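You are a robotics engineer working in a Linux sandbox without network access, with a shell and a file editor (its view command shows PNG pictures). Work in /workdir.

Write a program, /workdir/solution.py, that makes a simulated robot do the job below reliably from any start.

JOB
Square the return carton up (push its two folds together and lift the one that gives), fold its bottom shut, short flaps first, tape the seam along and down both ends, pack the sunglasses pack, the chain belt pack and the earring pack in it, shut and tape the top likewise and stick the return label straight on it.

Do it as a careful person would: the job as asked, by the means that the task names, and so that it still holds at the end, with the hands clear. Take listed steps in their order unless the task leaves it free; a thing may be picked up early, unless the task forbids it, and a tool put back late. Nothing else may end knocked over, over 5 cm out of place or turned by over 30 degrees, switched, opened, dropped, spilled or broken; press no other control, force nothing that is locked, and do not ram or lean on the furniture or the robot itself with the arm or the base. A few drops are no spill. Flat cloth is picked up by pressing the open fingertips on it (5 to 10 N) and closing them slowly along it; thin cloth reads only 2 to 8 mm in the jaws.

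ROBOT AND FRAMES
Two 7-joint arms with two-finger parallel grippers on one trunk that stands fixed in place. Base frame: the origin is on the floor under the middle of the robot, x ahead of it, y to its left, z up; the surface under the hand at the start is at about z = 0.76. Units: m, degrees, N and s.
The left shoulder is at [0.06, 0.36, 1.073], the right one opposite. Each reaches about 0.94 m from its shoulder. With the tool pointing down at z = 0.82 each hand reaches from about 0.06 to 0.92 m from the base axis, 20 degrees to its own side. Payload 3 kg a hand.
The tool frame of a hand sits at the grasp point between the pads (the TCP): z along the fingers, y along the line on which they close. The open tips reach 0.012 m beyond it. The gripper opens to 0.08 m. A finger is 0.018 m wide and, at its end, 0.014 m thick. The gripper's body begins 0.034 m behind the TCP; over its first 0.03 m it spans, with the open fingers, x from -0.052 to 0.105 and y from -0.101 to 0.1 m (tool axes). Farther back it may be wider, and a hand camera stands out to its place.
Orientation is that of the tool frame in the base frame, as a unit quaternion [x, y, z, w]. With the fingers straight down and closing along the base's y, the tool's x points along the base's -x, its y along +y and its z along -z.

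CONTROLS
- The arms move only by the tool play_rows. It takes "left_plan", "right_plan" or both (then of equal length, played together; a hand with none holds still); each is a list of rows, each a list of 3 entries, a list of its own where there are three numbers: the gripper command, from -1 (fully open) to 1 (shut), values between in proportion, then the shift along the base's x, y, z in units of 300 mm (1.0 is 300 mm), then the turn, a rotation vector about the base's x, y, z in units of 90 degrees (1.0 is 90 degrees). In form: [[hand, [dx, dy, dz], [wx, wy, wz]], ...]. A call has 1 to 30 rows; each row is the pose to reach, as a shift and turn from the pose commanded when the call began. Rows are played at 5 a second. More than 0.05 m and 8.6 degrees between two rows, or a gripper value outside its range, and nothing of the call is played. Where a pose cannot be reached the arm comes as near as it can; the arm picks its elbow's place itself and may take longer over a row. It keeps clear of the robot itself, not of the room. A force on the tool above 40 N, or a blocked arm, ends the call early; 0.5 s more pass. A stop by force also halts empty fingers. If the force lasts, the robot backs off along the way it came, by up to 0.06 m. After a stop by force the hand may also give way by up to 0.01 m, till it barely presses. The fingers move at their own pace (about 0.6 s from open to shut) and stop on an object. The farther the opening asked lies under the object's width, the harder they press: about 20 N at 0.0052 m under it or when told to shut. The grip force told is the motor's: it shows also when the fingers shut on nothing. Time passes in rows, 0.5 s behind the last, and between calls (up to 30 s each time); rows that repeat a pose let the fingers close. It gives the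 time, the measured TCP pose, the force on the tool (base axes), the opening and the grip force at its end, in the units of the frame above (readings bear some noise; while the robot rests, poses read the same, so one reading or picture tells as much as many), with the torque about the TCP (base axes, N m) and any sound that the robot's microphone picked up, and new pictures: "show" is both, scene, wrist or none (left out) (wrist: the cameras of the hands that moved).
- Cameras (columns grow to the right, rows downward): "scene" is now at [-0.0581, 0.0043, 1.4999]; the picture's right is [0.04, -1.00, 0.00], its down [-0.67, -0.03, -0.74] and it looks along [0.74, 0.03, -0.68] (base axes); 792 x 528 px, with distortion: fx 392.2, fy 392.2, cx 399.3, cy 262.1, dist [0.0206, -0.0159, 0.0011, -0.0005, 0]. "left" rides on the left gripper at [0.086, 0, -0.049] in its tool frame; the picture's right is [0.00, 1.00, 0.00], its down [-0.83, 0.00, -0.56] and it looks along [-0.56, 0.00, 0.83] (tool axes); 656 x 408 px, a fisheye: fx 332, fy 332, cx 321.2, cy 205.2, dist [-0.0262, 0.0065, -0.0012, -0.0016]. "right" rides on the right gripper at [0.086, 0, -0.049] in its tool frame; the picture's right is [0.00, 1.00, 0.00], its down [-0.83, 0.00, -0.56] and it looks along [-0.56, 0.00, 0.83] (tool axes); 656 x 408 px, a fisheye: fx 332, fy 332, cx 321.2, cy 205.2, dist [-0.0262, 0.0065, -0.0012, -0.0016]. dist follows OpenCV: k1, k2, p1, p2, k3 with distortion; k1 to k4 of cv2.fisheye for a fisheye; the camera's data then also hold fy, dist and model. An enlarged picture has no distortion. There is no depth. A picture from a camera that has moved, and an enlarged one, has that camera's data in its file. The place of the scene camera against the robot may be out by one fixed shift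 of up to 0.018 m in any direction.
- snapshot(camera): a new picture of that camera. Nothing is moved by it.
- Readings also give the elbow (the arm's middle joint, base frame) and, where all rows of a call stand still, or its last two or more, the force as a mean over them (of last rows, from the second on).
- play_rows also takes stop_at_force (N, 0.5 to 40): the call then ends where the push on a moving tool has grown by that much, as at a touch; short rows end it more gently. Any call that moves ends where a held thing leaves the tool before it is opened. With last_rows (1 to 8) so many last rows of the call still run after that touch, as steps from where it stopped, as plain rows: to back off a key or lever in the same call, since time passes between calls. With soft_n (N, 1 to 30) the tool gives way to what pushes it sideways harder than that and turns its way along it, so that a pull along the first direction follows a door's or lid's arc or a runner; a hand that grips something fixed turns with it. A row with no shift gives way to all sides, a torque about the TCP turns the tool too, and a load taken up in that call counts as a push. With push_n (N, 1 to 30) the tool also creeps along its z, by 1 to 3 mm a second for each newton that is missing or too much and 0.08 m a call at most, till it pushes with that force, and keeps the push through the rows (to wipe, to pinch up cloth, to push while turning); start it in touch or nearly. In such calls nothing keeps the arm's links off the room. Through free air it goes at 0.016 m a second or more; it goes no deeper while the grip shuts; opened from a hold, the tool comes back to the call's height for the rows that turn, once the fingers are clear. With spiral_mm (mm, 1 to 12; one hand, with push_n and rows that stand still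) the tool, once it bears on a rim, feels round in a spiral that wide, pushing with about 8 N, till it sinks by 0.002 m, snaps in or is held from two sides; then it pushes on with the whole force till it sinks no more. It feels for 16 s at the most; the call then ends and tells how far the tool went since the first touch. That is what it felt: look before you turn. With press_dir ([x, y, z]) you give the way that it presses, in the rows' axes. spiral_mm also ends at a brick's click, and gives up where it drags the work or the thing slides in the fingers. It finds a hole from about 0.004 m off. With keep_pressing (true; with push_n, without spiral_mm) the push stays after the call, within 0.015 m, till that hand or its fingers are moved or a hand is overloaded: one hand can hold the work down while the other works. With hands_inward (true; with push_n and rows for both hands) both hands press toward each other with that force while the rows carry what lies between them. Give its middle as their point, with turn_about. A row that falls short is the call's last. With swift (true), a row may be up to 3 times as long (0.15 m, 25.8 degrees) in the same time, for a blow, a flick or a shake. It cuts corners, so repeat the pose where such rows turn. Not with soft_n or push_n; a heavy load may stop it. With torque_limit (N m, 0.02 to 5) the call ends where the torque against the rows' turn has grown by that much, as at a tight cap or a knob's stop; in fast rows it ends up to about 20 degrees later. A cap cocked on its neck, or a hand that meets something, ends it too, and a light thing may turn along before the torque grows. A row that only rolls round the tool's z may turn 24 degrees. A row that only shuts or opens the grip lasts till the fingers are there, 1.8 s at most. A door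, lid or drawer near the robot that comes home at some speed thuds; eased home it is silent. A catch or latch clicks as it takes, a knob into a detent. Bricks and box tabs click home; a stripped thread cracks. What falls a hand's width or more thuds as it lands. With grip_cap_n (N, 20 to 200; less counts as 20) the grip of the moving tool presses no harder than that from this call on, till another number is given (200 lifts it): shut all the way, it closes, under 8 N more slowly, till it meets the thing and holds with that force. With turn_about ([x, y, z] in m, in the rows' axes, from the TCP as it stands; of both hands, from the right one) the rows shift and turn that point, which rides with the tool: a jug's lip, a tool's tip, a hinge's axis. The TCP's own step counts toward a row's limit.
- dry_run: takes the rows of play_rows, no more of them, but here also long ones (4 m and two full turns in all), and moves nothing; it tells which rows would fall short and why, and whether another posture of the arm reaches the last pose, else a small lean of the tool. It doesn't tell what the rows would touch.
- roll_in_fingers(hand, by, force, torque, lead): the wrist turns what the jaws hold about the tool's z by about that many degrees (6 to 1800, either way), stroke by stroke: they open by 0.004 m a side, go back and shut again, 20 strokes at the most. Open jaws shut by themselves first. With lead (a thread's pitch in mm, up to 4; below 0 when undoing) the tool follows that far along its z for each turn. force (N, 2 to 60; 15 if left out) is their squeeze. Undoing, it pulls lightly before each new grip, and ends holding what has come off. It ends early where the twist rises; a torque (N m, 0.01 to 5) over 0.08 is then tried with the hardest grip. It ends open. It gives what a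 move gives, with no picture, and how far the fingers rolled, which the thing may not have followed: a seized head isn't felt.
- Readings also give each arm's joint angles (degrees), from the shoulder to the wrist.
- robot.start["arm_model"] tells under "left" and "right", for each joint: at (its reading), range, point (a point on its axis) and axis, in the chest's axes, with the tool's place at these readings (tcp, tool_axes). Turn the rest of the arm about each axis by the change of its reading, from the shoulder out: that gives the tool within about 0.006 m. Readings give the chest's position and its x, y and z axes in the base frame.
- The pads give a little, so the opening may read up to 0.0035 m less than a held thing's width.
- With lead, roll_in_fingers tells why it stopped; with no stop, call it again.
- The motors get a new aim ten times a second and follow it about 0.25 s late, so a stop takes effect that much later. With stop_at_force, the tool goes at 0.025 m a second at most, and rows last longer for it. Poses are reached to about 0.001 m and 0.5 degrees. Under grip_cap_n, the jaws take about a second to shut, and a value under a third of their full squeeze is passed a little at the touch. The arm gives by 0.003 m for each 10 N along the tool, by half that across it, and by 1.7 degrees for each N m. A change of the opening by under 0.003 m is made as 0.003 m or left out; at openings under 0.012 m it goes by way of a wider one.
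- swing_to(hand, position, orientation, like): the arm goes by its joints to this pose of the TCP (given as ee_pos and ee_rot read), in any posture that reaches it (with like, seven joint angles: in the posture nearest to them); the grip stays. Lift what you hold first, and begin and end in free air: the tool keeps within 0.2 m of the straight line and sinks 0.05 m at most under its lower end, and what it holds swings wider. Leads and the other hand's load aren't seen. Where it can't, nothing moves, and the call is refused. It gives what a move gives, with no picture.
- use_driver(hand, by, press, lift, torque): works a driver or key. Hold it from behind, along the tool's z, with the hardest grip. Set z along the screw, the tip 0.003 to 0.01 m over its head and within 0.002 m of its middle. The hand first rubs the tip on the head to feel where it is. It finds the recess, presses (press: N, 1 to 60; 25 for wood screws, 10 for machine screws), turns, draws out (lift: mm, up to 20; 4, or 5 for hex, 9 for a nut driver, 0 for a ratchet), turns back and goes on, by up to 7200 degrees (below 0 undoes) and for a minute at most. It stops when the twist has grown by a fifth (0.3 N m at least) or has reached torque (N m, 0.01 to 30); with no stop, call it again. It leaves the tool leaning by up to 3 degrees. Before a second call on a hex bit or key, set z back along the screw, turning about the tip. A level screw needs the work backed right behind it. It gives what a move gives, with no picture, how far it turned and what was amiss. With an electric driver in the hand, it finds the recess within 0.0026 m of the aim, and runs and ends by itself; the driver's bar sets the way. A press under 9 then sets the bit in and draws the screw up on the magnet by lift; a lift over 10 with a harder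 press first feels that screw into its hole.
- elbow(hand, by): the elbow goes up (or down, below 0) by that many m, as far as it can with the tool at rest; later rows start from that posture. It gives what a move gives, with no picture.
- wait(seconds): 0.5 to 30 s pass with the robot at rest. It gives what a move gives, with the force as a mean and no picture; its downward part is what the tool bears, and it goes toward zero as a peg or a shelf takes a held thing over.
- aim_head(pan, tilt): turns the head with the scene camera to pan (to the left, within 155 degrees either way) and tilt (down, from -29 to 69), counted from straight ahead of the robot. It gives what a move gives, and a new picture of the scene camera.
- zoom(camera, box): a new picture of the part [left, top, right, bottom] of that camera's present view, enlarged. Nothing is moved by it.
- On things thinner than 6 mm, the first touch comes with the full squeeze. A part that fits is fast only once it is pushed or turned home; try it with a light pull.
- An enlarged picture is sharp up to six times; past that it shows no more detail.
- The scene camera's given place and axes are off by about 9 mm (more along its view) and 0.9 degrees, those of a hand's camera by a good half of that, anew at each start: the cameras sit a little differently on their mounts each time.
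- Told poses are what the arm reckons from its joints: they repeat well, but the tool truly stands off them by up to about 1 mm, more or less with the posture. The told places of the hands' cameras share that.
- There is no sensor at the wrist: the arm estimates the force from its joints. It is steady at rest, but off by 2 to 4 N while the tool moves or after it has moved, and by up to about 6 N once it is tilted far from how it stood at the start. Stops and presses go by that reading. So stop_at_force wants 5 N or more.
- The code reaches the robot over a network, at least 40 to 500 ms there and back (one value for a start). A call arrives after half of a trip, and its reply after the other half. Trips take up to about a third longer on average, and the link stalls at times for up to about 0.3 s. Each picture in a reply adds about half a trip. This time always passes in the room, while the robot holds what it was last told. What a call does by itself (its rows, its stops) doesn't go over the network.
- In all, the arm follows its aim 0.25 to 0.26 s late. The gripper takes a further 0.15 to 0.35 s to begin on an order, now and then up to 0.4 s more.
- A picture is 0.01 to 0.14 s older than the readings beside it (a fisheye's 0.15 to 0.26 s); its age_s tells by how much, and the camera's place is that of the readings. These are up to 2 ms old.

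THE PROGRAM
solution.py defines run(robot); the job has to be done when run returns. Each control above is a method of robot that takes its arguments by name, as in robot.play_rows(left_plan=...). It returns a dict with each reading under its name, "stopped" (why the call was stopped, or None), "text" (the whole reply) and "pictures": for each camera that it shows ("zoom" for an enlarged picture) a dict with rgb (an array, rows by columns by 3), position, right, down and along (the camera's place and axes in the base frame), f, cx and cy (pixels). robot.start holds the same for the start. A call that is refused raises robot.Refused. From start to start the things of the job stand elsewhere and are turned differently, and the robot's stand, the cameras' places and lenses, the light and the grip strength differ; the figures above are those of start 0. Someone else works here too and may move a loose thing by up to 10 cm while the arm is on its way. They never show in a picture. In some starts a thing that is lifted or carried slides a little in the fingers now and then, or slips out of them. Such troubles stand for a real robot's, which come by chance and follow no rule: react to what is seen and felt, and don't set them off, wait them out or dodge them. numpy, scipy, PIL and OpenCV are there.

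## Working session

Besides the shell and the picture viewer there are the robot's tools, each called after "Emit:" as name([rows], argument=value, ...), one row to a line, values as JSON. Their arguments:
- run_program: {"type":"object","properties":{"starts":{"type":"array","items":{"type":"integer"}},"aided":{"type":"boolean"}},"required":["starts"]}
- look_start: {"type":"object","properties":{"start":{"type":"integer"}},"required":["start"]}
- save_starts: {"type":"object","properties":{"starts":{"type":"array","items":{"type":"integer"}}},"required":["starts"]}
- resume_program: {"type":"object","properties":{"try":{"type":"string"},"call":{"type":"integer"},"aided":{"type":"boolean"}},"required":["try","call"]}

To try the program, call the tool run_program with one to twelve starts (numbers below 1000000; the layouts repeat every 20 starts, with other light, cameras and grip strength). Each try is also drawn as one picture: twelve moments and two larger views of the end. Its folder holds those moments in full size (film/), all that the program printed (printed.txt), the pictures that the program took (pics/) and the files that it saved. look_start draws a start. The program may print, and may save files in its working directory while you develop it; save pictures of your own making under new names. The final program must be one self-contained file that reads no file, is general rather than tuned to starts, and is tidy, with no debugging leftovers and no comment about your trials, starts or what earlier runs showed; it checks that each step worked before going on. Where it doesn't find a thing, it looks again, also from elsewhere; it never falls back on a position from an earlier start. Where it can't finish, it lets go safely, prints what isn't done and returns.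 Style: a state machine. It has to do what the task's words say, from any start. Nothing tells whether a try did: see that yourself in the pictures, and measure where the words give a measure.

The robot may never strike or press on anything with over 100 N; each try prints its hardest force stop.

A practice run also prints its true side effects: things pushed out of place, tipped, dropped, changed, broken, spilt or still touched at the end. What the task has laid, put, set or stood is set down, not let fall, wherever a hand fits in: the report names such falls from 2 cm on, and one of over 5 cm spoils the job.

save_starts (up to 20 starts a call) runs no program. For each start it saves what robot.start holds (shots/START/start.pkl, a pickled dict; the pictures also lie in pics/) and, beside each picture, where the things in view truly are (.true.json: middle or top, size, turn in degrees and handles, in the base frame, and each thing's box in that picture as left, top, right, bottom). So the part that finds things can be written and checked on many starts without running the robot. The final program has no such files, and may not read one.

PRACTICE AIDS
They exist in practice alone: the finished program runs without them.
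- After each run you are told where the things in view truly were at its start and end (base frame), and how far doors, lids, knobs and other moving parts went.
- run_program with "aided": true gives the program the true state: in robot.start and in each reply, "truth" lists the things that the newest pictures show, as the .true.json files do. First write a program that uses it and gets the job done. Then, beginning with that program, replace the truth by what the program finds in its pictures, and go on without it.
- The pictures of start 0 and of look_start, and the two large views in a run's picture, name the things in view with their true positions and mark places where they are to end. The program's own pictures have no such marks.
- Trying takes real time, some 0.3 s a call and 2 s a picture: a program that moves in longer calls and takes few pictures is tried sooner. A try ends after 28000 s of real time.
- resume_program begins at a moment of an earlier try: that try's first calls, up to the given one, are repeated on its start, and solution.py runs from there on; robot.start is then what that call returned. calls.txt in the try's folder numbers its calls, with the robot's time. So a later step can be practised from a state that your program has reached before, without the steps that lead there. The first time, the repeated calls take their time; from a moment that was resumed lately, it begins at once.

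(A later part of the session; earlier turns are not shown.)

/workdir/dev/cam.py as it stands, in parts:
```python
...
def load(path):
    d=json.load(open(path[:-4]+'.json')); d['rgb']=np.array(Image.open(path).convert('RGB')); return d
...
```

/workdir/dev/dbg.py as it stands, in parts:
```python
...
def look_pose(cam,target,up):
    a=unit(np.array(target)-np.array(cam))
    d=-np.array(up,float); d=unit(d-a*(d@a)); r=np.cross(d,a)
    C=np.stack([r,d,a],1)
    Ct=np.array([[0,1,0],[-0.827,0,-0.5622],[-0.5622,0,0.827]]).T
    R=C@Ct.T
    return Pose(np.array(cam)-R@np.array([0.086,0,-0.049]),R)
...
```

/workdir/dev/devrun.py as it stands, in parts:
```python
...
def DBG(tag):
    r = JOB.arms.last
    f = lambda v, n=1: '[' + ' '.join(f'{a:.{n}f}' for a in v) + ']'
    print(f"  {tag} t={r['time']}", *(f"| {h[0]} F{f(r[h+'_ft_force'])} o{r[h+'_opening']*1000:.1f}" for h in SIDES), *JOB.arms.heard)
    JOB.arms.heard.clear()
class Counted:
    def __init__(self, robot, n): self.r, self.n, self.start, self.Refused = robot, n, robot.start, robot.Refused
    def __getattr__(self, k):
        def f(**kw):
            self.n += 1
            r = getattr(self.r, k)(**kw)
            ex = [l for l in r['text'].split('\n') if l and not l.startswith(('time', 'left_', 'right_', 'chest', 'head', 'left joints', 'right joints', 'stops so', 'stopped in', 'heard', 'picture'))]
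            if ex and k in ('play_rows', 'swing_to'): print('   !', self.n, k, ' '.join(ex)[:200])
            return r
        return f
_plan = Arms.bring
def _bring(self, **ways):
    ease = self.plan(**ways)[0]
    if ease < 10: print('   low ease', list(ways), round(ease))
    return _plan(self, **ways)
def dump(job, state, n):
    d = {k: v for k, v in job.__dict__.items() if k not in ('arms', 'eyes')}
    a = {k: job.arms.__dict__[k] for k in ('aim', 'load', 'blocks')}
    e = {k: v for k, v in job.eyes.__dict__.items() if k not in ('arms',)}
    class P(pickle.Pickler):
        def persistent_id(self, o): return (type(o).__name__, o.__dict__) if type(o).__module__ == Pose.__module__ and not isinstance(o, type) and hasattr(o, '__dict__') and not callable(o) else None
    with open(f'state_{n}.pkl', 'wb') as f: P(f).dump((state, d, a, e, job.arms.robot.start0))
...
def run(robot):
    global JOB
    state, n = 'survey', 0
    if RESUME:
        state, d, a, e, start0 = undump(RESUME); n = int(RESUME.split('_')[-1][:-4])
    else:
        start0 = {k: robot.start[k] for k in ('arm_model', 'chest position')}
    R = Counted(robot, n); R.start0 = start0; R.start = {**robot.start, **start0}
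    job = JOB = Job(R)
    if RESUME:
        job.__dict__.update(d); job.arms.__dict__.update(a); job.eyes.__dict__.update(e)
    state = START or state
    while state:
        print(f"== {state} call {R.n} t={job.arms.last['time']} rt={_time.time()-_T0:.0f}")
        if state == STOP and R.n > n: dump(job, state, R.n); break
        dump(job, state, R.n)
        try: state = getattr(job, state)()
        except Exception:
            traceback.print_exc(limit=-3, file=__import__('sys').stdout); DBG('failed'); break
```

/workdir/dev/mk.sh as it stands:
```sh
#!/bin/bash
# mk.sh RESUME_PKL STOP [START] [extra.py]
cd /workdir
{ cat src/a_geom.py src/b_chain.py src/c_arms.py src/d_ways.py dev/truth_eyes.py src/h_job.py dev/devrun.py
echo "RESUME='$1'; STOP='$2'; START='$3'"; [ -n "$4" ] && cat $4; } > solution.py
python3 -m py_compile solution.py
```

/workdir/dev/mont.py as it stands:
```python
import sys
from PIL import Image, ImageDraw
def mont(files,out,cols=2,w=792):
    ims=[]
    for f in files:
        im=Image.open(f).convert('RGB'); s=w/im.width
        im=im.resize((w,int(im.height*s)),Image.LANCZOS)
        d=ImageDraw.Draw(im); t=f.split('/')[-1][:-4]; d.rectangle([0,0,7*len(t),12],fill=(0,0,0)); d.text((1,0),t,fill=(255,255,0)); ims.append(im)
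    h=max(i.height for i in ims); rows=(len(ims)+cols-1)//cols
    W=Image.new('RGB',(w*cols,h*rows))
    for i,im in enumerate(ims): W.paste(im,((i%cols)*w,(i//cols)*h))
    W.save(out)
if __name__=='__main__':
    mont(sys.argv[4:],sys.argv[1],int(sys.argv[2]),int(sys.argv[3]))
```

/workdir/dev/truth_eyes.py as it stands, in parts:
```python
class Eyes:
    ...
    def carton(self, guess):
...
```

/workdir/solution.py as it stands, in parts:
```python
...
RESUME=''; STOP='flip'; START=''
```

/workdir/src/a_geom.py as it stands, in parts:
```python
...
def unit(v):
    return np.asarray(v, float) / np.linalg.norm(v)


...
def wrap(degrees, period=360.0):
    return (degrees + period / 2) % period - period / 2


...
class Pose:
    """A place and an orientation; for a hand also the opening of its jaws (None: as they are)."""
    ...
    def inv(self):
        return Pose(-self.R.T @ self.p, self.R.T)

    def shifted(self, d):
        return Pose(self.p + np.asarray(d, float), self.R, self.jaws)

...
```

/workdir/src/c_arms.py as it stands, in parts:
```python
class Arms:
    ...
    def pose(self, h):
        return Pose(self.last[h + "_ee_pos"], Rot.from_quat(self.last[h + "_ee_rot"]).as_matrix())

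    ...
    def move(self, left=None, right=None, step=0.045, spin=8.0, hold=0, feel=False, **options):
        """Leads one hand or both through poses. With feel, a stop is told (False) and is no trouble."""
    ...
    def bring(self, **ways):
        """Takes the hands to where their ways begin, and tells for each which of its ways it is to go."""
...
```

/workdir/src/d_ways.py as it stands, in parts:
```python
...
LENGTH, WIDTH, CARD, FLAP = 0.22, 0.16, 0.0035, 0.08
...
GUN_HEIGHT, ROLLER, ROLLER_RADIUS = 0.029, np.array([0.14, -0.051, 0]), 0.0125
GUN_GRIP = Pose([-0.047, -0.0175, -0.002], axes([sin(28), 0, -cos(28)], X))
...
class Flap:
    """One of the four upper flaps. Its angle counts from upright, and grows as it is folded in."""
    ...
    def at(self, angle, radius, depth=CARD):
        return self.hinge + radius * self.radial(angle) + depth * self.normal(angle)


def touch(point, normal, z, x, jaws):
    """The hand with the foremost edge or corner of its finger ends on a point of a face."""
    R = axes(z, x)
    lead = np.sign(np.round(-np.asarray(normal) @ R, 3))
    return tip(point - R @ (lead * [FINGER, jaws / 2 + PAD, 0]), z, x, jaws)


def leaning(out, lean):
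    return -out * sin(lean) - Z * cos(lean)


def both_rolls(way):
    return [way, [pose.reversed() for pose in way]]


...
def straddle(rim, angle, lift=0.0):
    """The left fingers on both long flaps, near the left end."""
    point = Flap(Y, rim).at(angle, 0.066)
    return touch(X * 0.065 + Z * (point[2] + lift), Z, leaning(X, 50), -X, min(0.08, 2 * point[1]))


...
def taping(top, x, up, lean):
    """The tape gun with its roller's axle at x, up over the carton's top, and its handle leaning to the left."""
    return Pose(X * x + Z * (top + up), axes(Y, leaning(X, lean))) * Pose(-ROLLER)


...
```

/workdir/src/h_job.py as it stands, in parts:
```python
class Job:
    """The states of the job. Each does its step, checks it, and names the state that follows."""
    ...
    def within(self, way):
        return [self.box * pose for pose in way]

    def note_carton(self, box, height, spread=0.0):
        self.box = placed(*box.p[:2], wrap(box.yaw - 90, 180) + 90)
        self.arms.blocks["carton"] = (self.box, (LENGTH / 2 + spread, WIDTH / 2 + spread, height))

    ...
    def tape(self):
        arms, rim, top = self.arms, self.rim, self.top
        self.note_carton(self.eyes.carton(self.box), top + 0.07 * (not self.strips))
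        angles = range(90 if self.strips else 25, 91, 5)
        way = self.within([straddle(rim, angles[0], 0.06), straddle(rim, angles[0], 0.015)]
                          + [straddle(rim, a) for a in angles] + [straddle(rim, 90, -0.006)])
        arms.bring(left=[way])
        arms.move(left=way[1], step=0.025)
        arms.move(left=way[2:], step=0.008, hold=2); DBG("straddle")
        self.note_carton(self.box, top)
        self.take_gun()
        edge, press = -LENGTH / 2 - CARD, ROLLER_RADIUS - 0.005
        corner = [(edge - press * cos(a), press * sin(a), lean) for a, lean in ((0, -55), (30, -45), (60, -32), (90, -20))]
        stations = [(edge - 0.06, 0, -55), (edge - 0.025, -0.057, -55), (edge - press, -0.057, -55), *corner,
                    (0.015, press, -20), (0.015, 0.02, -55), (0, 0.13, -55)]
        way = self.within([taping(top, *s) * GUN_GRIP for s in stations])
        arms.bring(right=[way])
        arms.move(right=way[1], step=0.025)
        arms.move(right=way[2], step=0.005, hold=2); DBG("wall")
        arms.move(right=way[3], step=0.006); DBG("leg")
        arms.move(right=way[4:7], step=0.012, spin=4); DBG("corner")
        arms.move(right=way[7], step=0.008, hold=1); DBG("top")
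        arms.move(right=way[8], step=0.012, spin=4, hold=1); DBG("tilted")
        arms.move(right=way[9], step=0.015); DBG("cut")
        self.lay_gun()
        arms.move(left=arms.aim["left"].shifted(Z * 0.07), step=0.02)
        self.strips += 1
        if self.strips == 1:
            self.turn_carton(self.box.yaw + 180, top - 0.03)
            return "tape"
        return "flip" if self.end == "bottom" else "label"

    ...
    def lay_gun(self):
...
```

View /tmp/m.png

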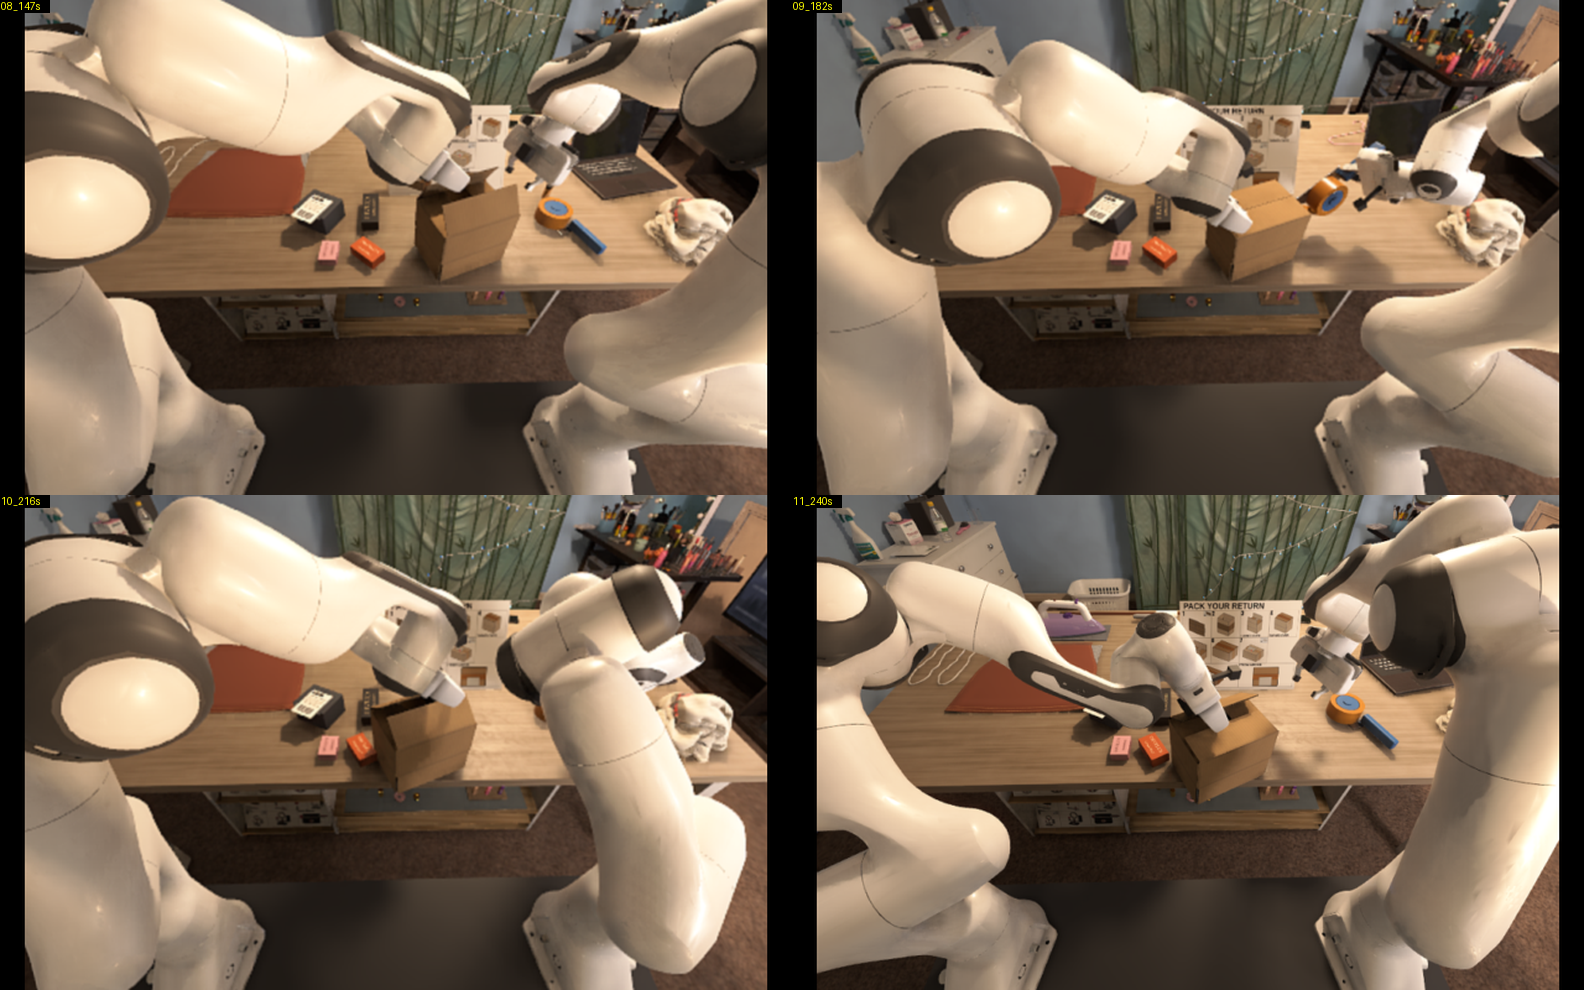

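```bash
cd /workdir; export OMP_NUM_THREADS=1; python3 - <<'E'
p='/workdir/dev/devrun.py'; s=open(p).read()
s=s.replace('''    JOB.arms.heard.clear()
''','''    JOB.arms.heard.clear()
    if SEE == 'all' or tag in SEE: see(tag)
SEE = ()
def short(T):
    d = {k.replace(' flap','').replace('bottom','b').replace('top','t').replace(' wall','W').replace('left','L').replace('right','R').replace('front','F').replace('back','B').replace(' ',''): t['now'] for k, t in T.items() if 'now' in t}
    return ' '.join(f'{k}={d[k]:.0f}' for k in sorted(d) if abs(d[k]) > 2.5 and k not in ('BW', 'RW'))
def see(tag, half=0.24, at=None):
    A = JOB.arms; pic = A.robot.start0['scene']
    P = JOB.box * [0, 0, JOB.top - 0.02] if at is None else at
    c = np.array([pic['right'], pic['down'], pic['along']]) @ (P - pic['position'])
    u, v = pic['cx'] + pic['f'] * c[0] / c[2], pic['cy'] + pic['f'] * c[1] / c[2]; s = half / c[2] * pic['f']
    r = A.robot.zoom(camera='scene', box=[int(max(0, u - s)), int(max(0, v - s * .66)), int(min(792, u + s)), int(min(528, v + s * .66))])
    import PIL.Image; PIL.Image.fromarray(r['pictures']['zoom']['rgb']).save(f'see_{A.robot.n:03d}_{tag}.png')
    T = {t['name'].replace('return carton ', ''): t for t in r.get('truth') or []}
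    out = ''
    if 'return carton' in T:
        c = T['return carton']; out += f"front {np.round((JOB.box.inv() * c['centre']) * 1000)} yaw {wrap(c['yaw'] - JOB.box.yaw, 180):.0f} tilt {c['tilt']} " + short(T)
    if 'blue tape gun' in T and A.load['right']:
        g = T['blue tape gun']; G = A.pose('right') * GUN_GRIP.inv()
        out += f" gun off {np.round(G.inv() * g['centre'] * 1000)} yaw {g['yaw']} vs {G.yaw:.0f}"
    print('     ', out)
''')
s=s.replace("start0 = {k: robot.start[k] for k in ('arm_model', 'chest position')}","start0 = {k: robot.start[k] for k in ('arm_model', 'chest position')}\n    if 'scene' not in start0: start0['scene'] = {k: v for k, v in (robot.start if not RESUME else robot.snapshot(camera='scene'))['pictures']['scene'].items() if k != 'rgb'}; n += bool(RESUME)")
s=s.replace("if state == STOP and R.n > n:","if state == STOP and R.n > n + 1:")
open(p,'w').write(s)
E
echo "SEE=('gun','wall','leg','corner','top','tilted','cut')" > /tmp/x.py; dev/mk.sh /workdir/runs/029_start4/state_55.pkl tape "" /tmp/x.py
```

```text
(no output)
```

Emit:
resume_program(try="runs/029_start4", call=55, aided=true)

```text
start 4: the program ran to its end; ended at 244 s after 46 calls; force stops 1, the hardest at 46 N; side effects: return carton back bottom is still touched; return carton front bottom is still touched; picture: runs/030_start4/film.png
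truly, at the start (base frame, m): return carton middle [0.576, -0.169, 0.762], turned -93.0 degrees; sunglasses pack middle [0.717, 0.073, 0.78], turned -89.0 degrees; return carton inside top [0.531, -0.167, 0.843], turned -93.0 degrees; chain belt pack middle [0.533, 0.075, 0.778], turned 137.0 degrees; earring pack middle [0.537, 0.192, 0.774], turned -92.0 degrees; return label middle [0.673, 0.253, 0.835], turned -119.0 degrees; return carton back wall middle [0.567, -0.329, 0.771], turned to 178.0 degrees (shut 90.0, open 0.0); return carton back top flap middle [0.659, -0.334, 0.771], turned to 0.0 degrees (shut 90.0, open 0.0); return carton back bottom flap middle [0.476, -0.324, 0.771], turned to 0.0 degrees (shut 90.0, open 0.0); return carton right bottom flap middle [0.478, -0.354, 0.765], turned to -0.0 degrees (shut 90.0, open 0.0); return carton front top flap middle [0.667, -0.174, 0.762], turned to 0.0 degrees (shut 90.0, open 0.0); return carton left wall middle [0.577, -0.139, 0.768], turned to 2.0 degrees (shut 90.0, open 0.0); blue tape gun middle [0.654, -0.563, 0.789], turned 19.0 degrees; return carton front bottom flap middle [0.484, -0.164, 0.762], turned to 0.0 degrees (shut 90.0, open 0.0); return carton left top flap middle [0.664, -0.144, 0.768], turned to 0.0 degrees (shut 90.0, open 0.0); return carton left bottom flap middle [0.49, -0.135, 0.768], turned to 0.0 degrees (shut 90.0, open 0.0)
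truly, at the end (base frame, m): return carton middle [0.393, -0.132, 0.891], turned -64.0 degrees; sunglasses pack middle [0.717, 0.073, 0.78], turned -89.0 degrees; return carton inside top [0.467, -0.097, 0.936], turned -64.0 degrees; chain belt pack middle [0.527, 0.094, 0.778], turned 120.0 degrees; earring pack middle [0.537, 0.192, 0.774], turned -92.0 degrees; return label middle [0.673, 0.253, 0.835], turned -119.0 degrees; return carton back bottom flap middle [0.511, -0.079, 0.963], turned to 59.4 degrees (shut 90.0, open 0.0); return carton left bottom flap middle [0.436, -0.035, 0.938], turned to 89.6 degrees (shut 90.0, open 0.0); return carton front bottom flap middle [0.43, -0.115, 0.944], turned to 87.4 degrees (shut 90.0, open 0.0); return carton back wall middle [0.542, -0.064, 0.892], turned to 91.2 degrees (shut 90.0, open 0.0); return carton right bottom flap middle [0.499, -0.162, 0.939], turned to 89.5 degrees (shut 90.0, open 0.0); return carton left wall middle [0.419, 0.002, 0.891], turned to 88.8 degrees (shut 90.0, open 0.0); return carton right wall middle [0.517, -0.199, 0.892], turned to 88.8 degrees (shut 90.0, open 0.0); return carton back top flap middle [0.544, -0.064, 0.8], turned to -2.0 degrees (shut 90.0, open 0.0); return carton left top flap middle [0.42, 0.002, 0.804], turned to 0.6 degrees (shut 90.0, open 0.0); return carton front top flap middle [0.395, -0.132, 0.8], turned to 1.9 degrees (shut 90.0, open 0.0)
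truly, parts that move: return carton back wall turns from 90 (shut) to 0 (open) degrees: 178 at the start, 81.6 to 178 on the way, 91.2 at the end; return carton back top flap turns from 90 (shut) to 0 (open) degrees: 0 at the start, -2 to 0.8 on the way, -2 at the end; return carton back bottom flap turns from 90 (shut) to 0 (open) degrees: 0 at the start, 0 to 90.3 on the way, 59.4 at the end; return carton right bottom flap turns from 90 (shut) to 0 (open) degrees: -0 at the start, -0 to 91 on the way, 89.5 at the end; return carton front top flap turns from 90 (shut) to 0 (open) degrees: 0 at the start, 0 to 3.6 on the way, 1.9 at the end; return carton left wall turns from 90 (shut) to 0 (open) degrees: 2 at the start, 2 to 98.4 on the way, 88.8 at the end; return carton front bottom flap turns from 90 (shut) to 0 (open) degrees: 0 at the start, 0 to 90.3 on the way, 87.4 at the end; return carton left top flap turns from 90 (shut) to 0 (open) degrees: 0 at the start, 0 to 0.6 on the way, 0.6 at the end
== tape call 56 t=138.5 rt=176
    carton [ 0.551 -0.203  0.891] -68.0 90 off [-2. -2.] 0.0 BW=90 Bb=31 Bt=1 Fb=33 Ft=1 LW=90 Lb=85 Lt=-0 RW=88 Rb=85 Rt=-0
  straddle t=153.5 | l F[1.9 0.6 9.9] o28.9 | r F[-0.3 1.4 -0.2] o70.5
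    gun [0.654, -0.563, 0.789] 19.0 0
  gun t=169.4 | l F[1.9 0.1 10.7] o28.9 | r F[0.1 -0.6 3.2] o22.0
      front [  1.  83. 131.] yaw 0 tilt 90 Bb=90 Fb=90 LW=90 Lb=90 Rb=90
  wall t=183.5 | l F[1.8 0.2 9.8] o28.9 | r F[-1.0 -2.7 -1.4] o22.0
      front [  3.  83. 131.] yaw 0 tilt 90 Bb=90 Fb=90 LW=90 Lb=90 Rb=90 gun off [ 0. -0. -0.] yaw 114.0 vs 112
  leg t=187.3 | l F[1.6 0.3 9.5] o28.9 | r F[-0.7 -2.6 -3.5] o22.0
      front [  3.  83. 131.] yaw 0 tilt 90 Bb=90 Fb=90 LW=90 Lb=90 Rb=90 gun off [ 0.  0. -1.] yaw 114.0 vs 112
  corner t=191.5 | l F[1.8 0.6 9.9] o28.9 | r F[-1.9 -0.2 -3.4] o22.0 rip
      front [  4.  82. 131.] yaw 0 tilt 90 Bb=90 Fb=90 LW=90 Lb=90 Rb=90 gun off [ 1. -0. -1.] yaw 118.0 vs 113
  top t=196.9 | l F[1.8 0.1 9.2] o28.9 | r F[0.3 -4.2 1.8] o22.0
      front [122.  84. 131.] yaw 2 tilt 90 Bb=90 Fb=90 LW=90 Lb=90 Rb=90 gun off [ 0. -1. -0.] yaw 117.0 vs 112
  tilted t=200.7 | l F[2.3 0.3 8.4] o28.9 | r F[-2.5 0.4 -3.4] o22.0
      front [133.  84. 131.] yaw 2 tilt 90 Bb=90 Fb=90 Lb=90 Rb=90 gun off [ 0. -1. -0.] yaw 114.0 vs 112
  cut t=204.2 | l F[2.3 0.6 9.5] o28.9 | r F[-1.4 -0.2 -3.2] o22.0 snap
      front [133.  84. 131.] yaw 2 tilt 90 Bb=90 Fb=90 Lb=90 Rb=90 gun off [-1.  1. -1.] yaw 114.0 vs 112
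  laid t=214.8 | l F[1.1 3.2 8.9] o28.9 | r F[-1.0 0.2 -1.4] o22.0
Traceback (most recent call last):
  File "solution.py", line 740, in tape
    self.turn_carton(self.box.yaw + 180, top - 0.03)
    ~~~~~~~~~~~~~~~~^^^^^^^^^^^^^^^^^^^^^^^^^^^^^^^^
  File "solution.py", line 648, in turn_carton
    arms.move(**{h: way[h][1:3] for h in SIDES}, step=0.025)
    ~~~~~~~~~^^^^^^^^^^^^^^^^^^^^^^^^^^^^^^^^^^^^^^^^^^^^^^^
  File "solution.py", line 261, in move
    raise Trouble(self.last["stopped"] or f"the {short[0]} hand fell short")
<run_path>.Trouble: stopped in row 4 (left hand): the force on the tool passed its limit at 46 N (the readings are from after the stop); the commanded pose is now the measured one
  failed t=244.2 | l F[1.7 -1.0 5.6] o71.0 | r F[0.0 -0.2 -0.8] o69.9 rip
```

```bash
cd /workdir; python3 dev/mont.py /tmp/m.png 2 792 runs/030_start4/see_*{wall,leg,corner,top,tilted,cut}.png
```

```text
(no output)
```

View /tmp/m.png

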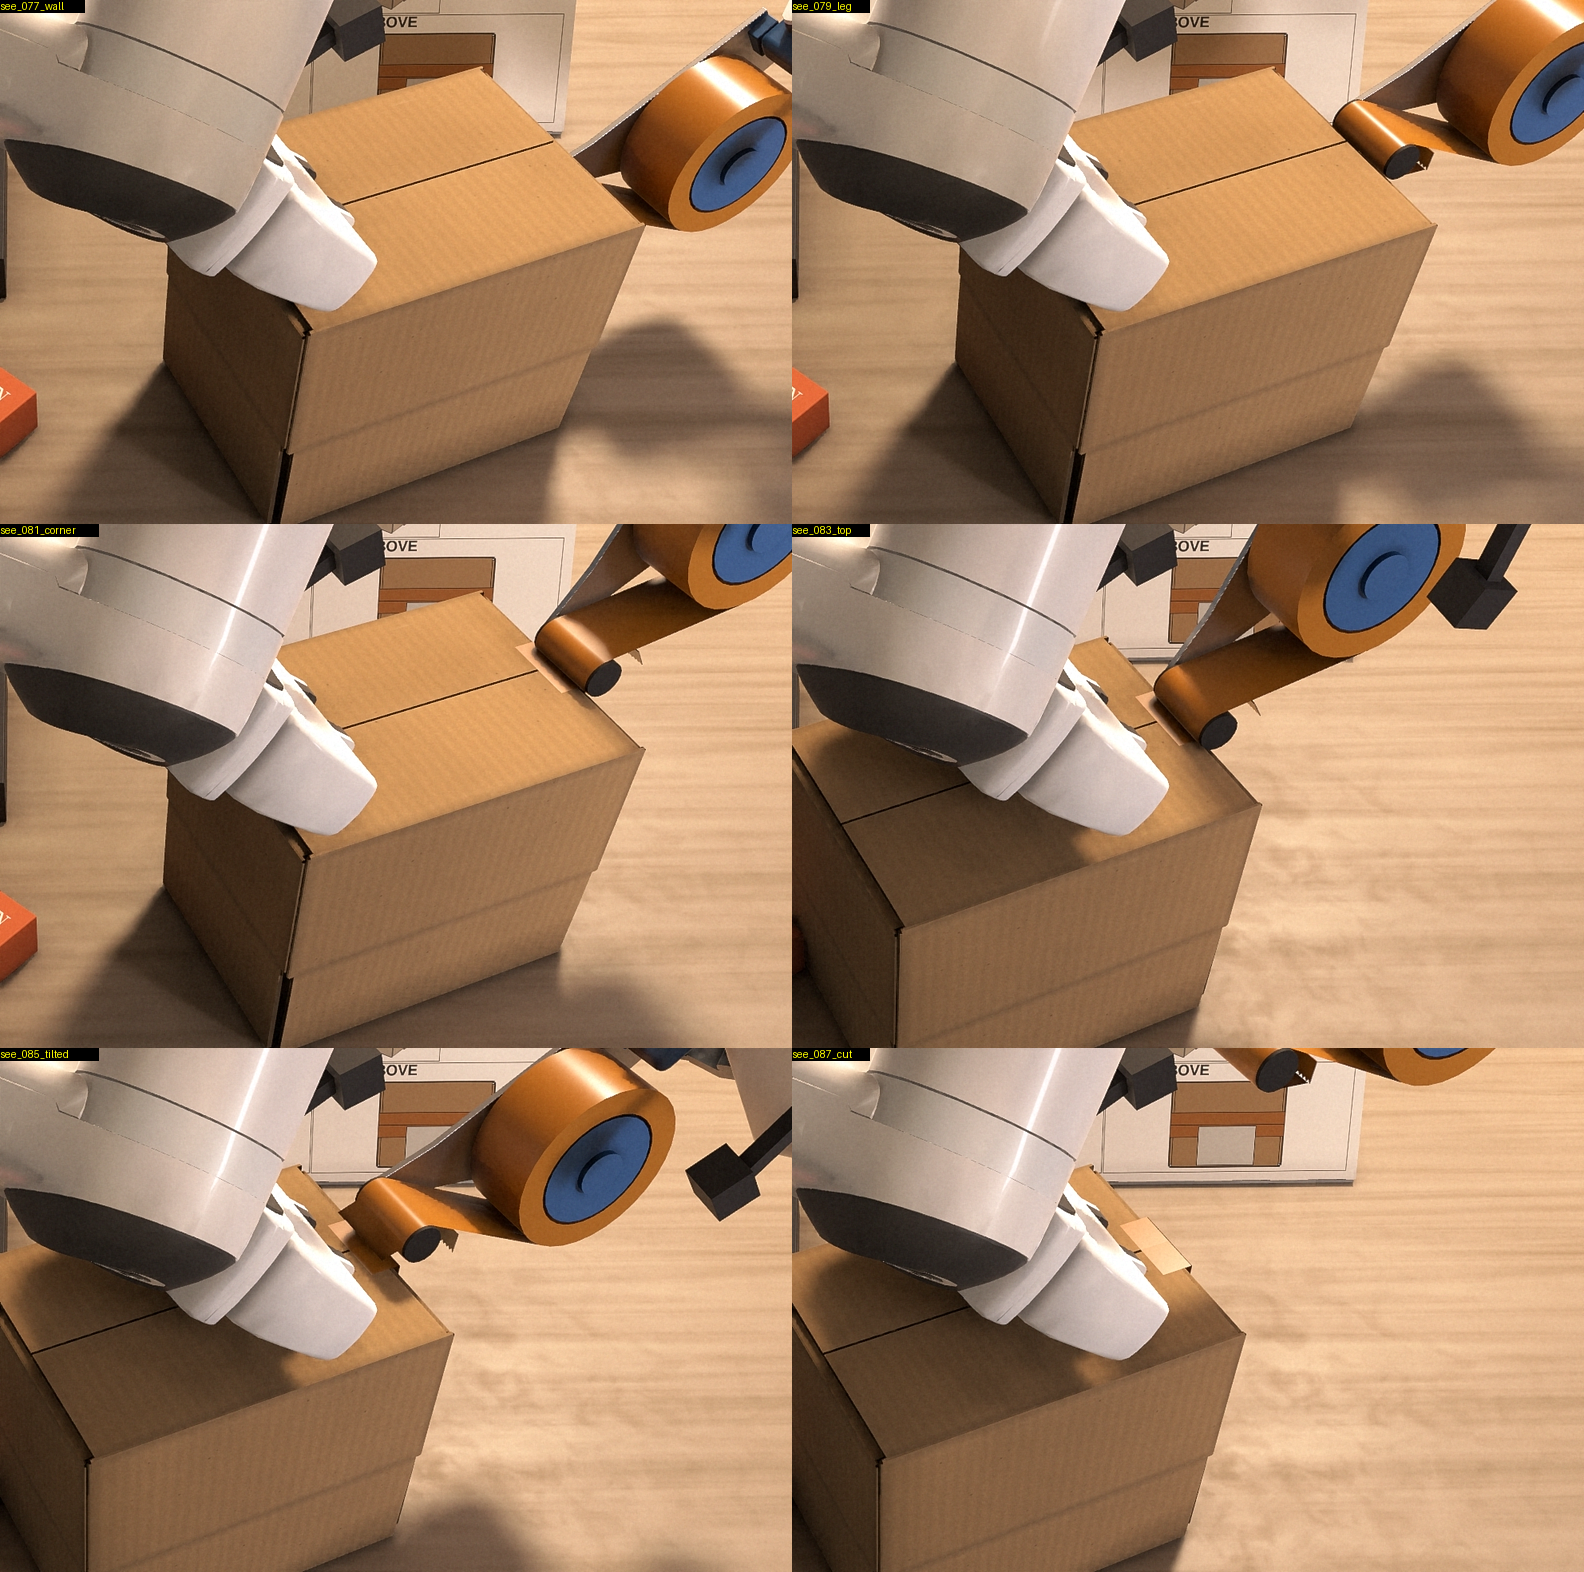

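```bash
cd /workdir; export OMP_NUM_THREADS=1; cat > /tmp/x.py <<'E'
def exp(self):
    arms, rim, top = self.arms, self.rim, self.top
    self.note_carton(self.eyes.carton(self.box), top + 0.07)
    def strad(angle, lift, lean):
        point = Flap(Y, rim).at(angle, 0.066)
        return self.box * touch(X * 0.065 + Z * (point[2] + lift), Z, leaning(X, lean), -X, min(0.08, 2 * point[1]))
    way = [strad(25, 0.06, 50), strad(25, 0.015, 50)] + [strad(a, 0, 50) for a in range(25, 91, 5)] + [strad(90, -0.006, 50)]
    arms.bring(left=[way]); arms.move(left=way[1], step=0.025); arms.move(left=way[2:], step=0.008, hold=2); DBG('straddle')
    for lean in (50, 40, 30, 15):
        arms.move(left=[strad(90, 0, lean), strad(90, -0.006, lean)], step=0.008, hold=2); DBG(f'lean {lean}')
        self.eyes.carton(self.box)
        for d in (-0.012, 0.012):
            arms.move(left=arms.aim['left'].shifted(self.box.R[:, 0] * d), step=0.004, hold=2); DBG(f' by {d}')
            b = self.eyes.carton(self.box)
        self.note_carton(b, top)
Job.exp = exp
E
dev/mk.sh /workdir/runs/029_start4/state_55.pkl tape exp /tmp/x.py
```

```text
(no output)
```

Emit:
resume_program(try="runs/029_start4", call=55, aided=true)

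```text
start 4: the program ran to its end; ended at 184 s after 31 calls; force stops 0; side effects: return carton back bottom is still touched; return carton front bottom is still touched; picture: runs/031_start4/film.png
truly, at the start (base frame, m): return carton middle [0.576, -0.169, 0.762], turned -93.0 degrees; sunglasses pack middle [0.717, 0.073, 0.78], turned -89.0 degrees; return carton inside top [0.531, -0.167, 0.843], turned -93.0 degrees; chain belt pack middle [0.533, 0.075, 0.778], turned 137.0 degrees; earring pack middle [0.537, 0.192, 0.774], turned -92.0 degrees; return label middle [0.673, 0.253, 0.835], turned -119.0 degrees; return carton back wall middle [0.567, -0.329, 0.771], turned to 178.0 degrees (shut 90.0, open 0.0); return carton back top flap middle [0.659, -0.334, 0.771], turned to 0.0 degrees (shut 90.0, open 0.0); return carton back bottom flap middle [0.476, -0.324, 0.771], turned to 0.0 degrees (shut 90.0, open 0.0); return carton right bottom flap middle [0.478, -0.354, 0.765], turned to -0.0 degrees (shut 90.0, open 0.0); return carton front top flap middle [0.667, -0.174, 0.762], turned to 0.0 degrees (shut 90.0, open 0.0); return carton left wall middle [0.577, -0.139, 0.768], turned to 2.0 degrees (shut 90.0, open 0.0); blue tape gun middle [0.654, -0.563, 0.789], turned 19.0 degrees; return carton front bottom flap middle [0.484, -0.164, 0.762], turned to 0.0 degrees (shut 90.0, open 0.0); return carton left top flap middle [0.664, -0.144, 0.768], turned to 0.0 degrees (shut 90.0, open 0.0); return carton left bottom flap middle [0.49, -0.135, 0.768], turned to 0.0 degrees (shut 90.0, open 0.0)
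truly, at the end (base frame, m): return carton middle [0.477, -0.235, 0.9], turned -68.0 degrees; sunglasses pack middle [0.717, 0.073, 0.78], turned -89.0 degrees; return carton inside top [0.551, -0.2, 0.945], turned -68.0 degrees; chain belt pack middle [0.533, 0.075, 0.778], turned 137.0 degrees; earring pack middle [0.537, 0.192, 0.774], turned -92.0 degrees; return label middle [0.673, 0.253, 0.835], turned -119.0 degrees; return carton left bottom flap middle [0.524, -0.135, 0.941], turned to 90.0 degrees (shut 90.0, open 0.0); return carton front bottom flap middle [0.513, -0.215, 0.951], turned to 90.3 degrees (shut 90.0, open 0.0); return carton back bottom flap middle [0.589, -0.185, 0.951], turned to 90.3 degrees (shut 90.0, open 0.0); return carton left wall middle [0.511, -0.101, 0.89], turned to 89.7 degrees (shut 90.0, open 0.0); return carton right wall middle [0.595, -0.307, 0.91], turned to 89.7 degrees (shut 90.0, open 0.0); return carton right bottom flap middle [0.578, -0.266, 0.953], turned to 90.0 degrees (shut 90.0, open 0.0); return carton back wall middle [0.629, -0.174, 0.9], turned to 90.3 degrees (shut 90.0, open 0.0); return carton left top flap middle [0.514, -0.108, 0.803], turned to -0.0 degrees (shut 90.0, open 0.0); return carton right top flap middle [0.597, -0.315, 0.823], turned to -0.0 degrees (shut 90.0, open 0.0); return carton front top flap middle [0.481, -0.242, 0.809], turned to 2.2 degrees (shut 90.0, open 0.0)
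truly, parts that move: return carton back wall turns from 90 (shut) to 0 (open) degrees: 178 at the start, 90.1 to 178 on the way, 90.3 at the end; return carton back top flap turns from 90 (shut) to 0 (open) degrees: 0 at the start, 0 to 2.6 on the way, 1.7 at the end; return carton back bottom flap turns from 90 (shut) to 0 (open) degrees: 0 at the start, 0 to 90.3 on the way, 90.3 at the end; return carton right bottom flap turns from 90 (shut) to 0 (open) degrees: -0 at the start, -0 to 90 on the way, 90 at the end; return carton front top flap turns from 90 (shut) to 0 (open) degrees: 0 at the start, 0 to 2.2 on the way, 2.2 at the end; return carton left wall turns from 90 (shut) to 0 (open) degrees: 2 at the start, 2 to 89.9 on the way, 89.7 at the end; return carton front bottom flap turns from 90 (shut) to 0 (open) degrees: 0 at the start, 0 to 90.3 on the way, 90.3 at the end; return carton left top flap turns from 90 (shut) to 0 (open) degrees: 0 at the start, 0 to 0 on the way, -0 at the end
28.1 | r F[-0.4 1.4 -0.7] o70.5
    carton [ 0.55  -0.203  0.891] -68.0 90 off [-1.  0.] 0.0 BW=90 Bb=90 Bt=1 Fb=90 Ft=1 LW=90 Lb=90 Lt=-0 RW=90 Rb=90 Rt=-0
   by -0.012 t=157.9 | l F[0.9 1.2 9.1] o28.1 | r F[-0.4 1.4 -0.7] o70.5
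    carton [ 0.55  -0.203  0.891] -68.0 90 off [-1.  0.] 0.0 BW=90 Bb=90 Bt=1 Fb=90 Ft=1 LW=90 Lb=90 Lt=-0 RW=90 Rb=90 Rt=-0
   by 0.012 t=160.5 | l F[0.9 0.8 9.0] o28.1 | r F[-0.5 1.4 -0.6] o70.5
    carton [ 0.55  -0.203  0.891] -68.0 90 off [-1.  0.] 0.0 BW=90 Bb=90 Bt=1 Fb=90 Ft=1 LW=90 Lb=90 Lt=-0 RW=90 Rb=90 Rt=-0
  lean 40 t=163.1 | l F[0.0 1.0 10.3] o27.9 | r F[-0.4 1.4 -0.7] o70.5
    carton [ 0.551 -0.203  0.891] -68.0 90 off [1. 0.] 0.0 BW=90 Bb=90 Bt=1 Fb=90 Ft=1 LW=90 Lb=90 Lt=-0 RW=90 Rb=90 Rt=-0
   by -0.012 t=165.7 | l F[-1.2 4.9 10.6] o27.9 | r F[-0.3 1.5 -0.6] o70.5
    carton [ 0.555 -0.213  0.891] -68.0 90 off [  5. -10.] 0.0 BW=90 Bb=90 Bt=1 Fb=90 Ft=1 LW=90 Lb=90 Lt=-0 RW=90 Rb=90 Rt=-0
   by 0.012 t=168.2 | l F[1.2 -0.3 11.7] o27.9 | r F[-0.8 1.6 -0.5] o70.5
    carton [ 0.552 -0.206  0.897] -68.0 90 off [ 2. -3.] 0.0 BW=90 Bb=90 Bt=1 Fb=90 Ft=1 LW=90 Lb=90 Lt=-0 RW=90 Rb=90 Rt=-0
  lean 30 t=170.8 | l F[2.1 0.2 8.8] o27.9 | r F[0.5 0.5 -0.4] o70.5
    carton [ 0.554 -0.209  0.895] -68.0 90 off [ 2. -3.] 0.0 BW=90 Bb=90 Bt=1 Fb=90 Ft=1 LW=90 Lb=90 Lt=-0 RW=90 Rb=90 Rt=-0
   by -0.012 t=173.4 | l F[0.5 4.2 7.6] o27.9 | r F[0.5 0.5 -0.4] o70.5
    carton [ 0.557 -0.217  0.891] -68.0 90 off [  5. -11.] 0.0 BW=90 Bb=90 Bt=2 Fb=90 Ft=1 LW=90 Lb=90 Lt=-0 RW=90 Rb=90 Rt=-0
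   by 0.012 t=176.0 | l F[1.0 -1.0 11.2] o27.9 | r F[0.5 0.5 -0.4] o70.5
    carton [ 0.554 -0.21   0.897] -68.0 90 off [ 2. -4.] 0.0 BW=90 Bb=90 Bt=1 Fb=90 Ft=1 LW=90 Lb=90 Lt=-0 RW=90 Rb=90 Rt=-0
  lean 15 t=178.9 | l F[-0.3 0.3 10.6] o27.9 | r F[-0.1 0.1 -0.1] o70.5
    carton [ 0.556 -0.211  0.895] -68.0 90 off [ 2. -1.] 0.0 BW=90 Bb=90 Bt=3 Fb=90 Ft=1 LW=90 Lb=90 Lt=-0 RW=90 Rb=90 Rt=-0
   ! 83 play_rows left hand out of reach, approached as far as the arm can: row 2 (row 2: joint 7 at its end (1 is at the shoulder); short by 0.005 m and 0.0 degrees)
   by -0.012 t=180.9 | l F[-0.8 -0.1 9.1] o27.9 | r F[-0.5 0.1 0.3] o70.5
    carton [ 0.556 -0.213  0.894] -68.0 90 off [ 2. -3.] 0.0 BW=90 Bb=90 Bt=2 Fb=90 Ft=2 LW=90 Lb=90 Lt=-0 RW=90 Rb=90 Rt=-0
   by 0.012 t=183.4 | l F[1.2 -2.2 12.3] o27.9 | r F[-0.4 -0.1 0.3] o70.5
    carton [ 0.553 -0.205  0.9  ] -68.0 90 off [-1.  5.] 0.0 BW=90 Bb=90 Bt=2 Fb=90 Ft=2 LW=90 Lb=90 Lt=-0 RW=90 Rb=90 Rt=-0
```

```bash
cd /workdir; export OMP_NUM_THREADS=1
python3 - <<'E'
p='/workdir/src/d_ways.py'; s=open(p).read()
s=s.replace("Z, leaning(X, 50), -X, min(0.08","Z, leaning(X, 35), -X, min(0.08")
s=s.replace("X * 0.065 + Z * (point[2] + lift)","X * 0.07 + Z * (point[2] + lift)")
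open(p,'w').write(s)
p='/workdir/src/h_job.py'; s=open(p).read()
a=s.index("        edge, press = -LENGTH / 2 - CARD"); b=s.index("        self.lay_gun()")
s=s[:a]+'''        edge, r = -LENGTH / 2 - CARD, ROLLER_RADIUS
        stations = [(edge - 0.06, 0, -55), (edge - 0.025, -0.06, -55), (edge - r + 0.007, -0.06, -55),
                    (edge - r + 0.007, -0.008, -55), (edge - r + 0.005, 0.003, -50), (edge - 0.003, r - 0.002, -35),
                    (edge + 0.006, r - 0.003, -25), (edge + 0.012, r - 0.006, -20), (0.015, r - 0.006, -20),
                    (0.012, 0.03, -35), (-0.04, 0.13, -45)]
        way = self.within([taping(top, *s) * GUN_GRIP for s in stations])
        arms.bring(right=[way])
        arms.move(right=way[1], step=0.025)
        arms.move(right=way[2], step=0.005, hold=2); DBG("wall")
        arms.move(right=way[3], step=0.005); DBG("leg")
        arms.move(right=way[4:8], step=0.008, spin=4); DBG("corner")
        arms.move(right=way[8], step=0.006, hold=1); DBG("top")
        arms.move(right=way[9:], step=0.015, spin=4); DBG("cut")
'''+s[b:]
s=s.replace("[straddle(rim, 90, -0.006)])\n        arms.bring(left=[way])","[straddle(rim, 90, -0.007)])\n        way = arms.bring(left=both_rolls(way))[\"left\"]")
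s=s.replace('''        arms.move(left=arms.aim["left"].shifted(Z * 0.07), step=0.02)
''','''        arms.move(left=arms.aim["left"].shifted(Z * 0.07), step=0.02); DBG("taped")
''')
open(p,'w').write(s)
p='/workdir/dev/devrun.py'; s=open(p).read()
s=s.replace("class Counted:",'''def look_pose(cam, target, up):
    a = unit(np.array(target) - np.array(cam)); d = -np.array(up, float); d = unit(d - a * (d @ a))
    R = np.stack([np.cross(d, a), d, a], 1) @ np.array([[0, 1, 0], [-0.827, 0, -0.5622], [-0.5622, 0, 0.827]])
    return Pose(np.array(cam) - R @ np.array([0.086, 0, -0.049]), R)
def handlook(h, cam, target, tag):
    A = JOB.arms; A.bring(**{h: [[look_pose(cam, target, u)] for u in (Z, -Z)]})
    r = A.robot.zoom(camera=h, box=[148, 84, 508, 324])
    import PIL.Image; PIL.Image.fromarray(r['pictures']['zoom']['rgb']).save(f'see_{A.robot.n:03d}_{tag}.png')
HOOK = {}
class Counted:''')
s=s.replace("    if SEE == 'all' or tag in SEE: see(tag)\n","    if SEE == 'all' or tag in SEE: see(tag)\n    if tag in HOOK: HOOK[tag]()\n")
open(p,'w').write(s)
E
cat > /tmp/x.py <<'E'
SEE=('wall','corner','top','taped','turned')
HOOK['taped']=lambda: handlook('right', JOB.box*[-0.3,0,0.3], JOB.box*[-0.11,0,0.15],'end')
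E
dev/mk.sh /workdir/runs/029_start4/state_55.pkl spread "" /tmp/x.py
```

```text
(no output)
```

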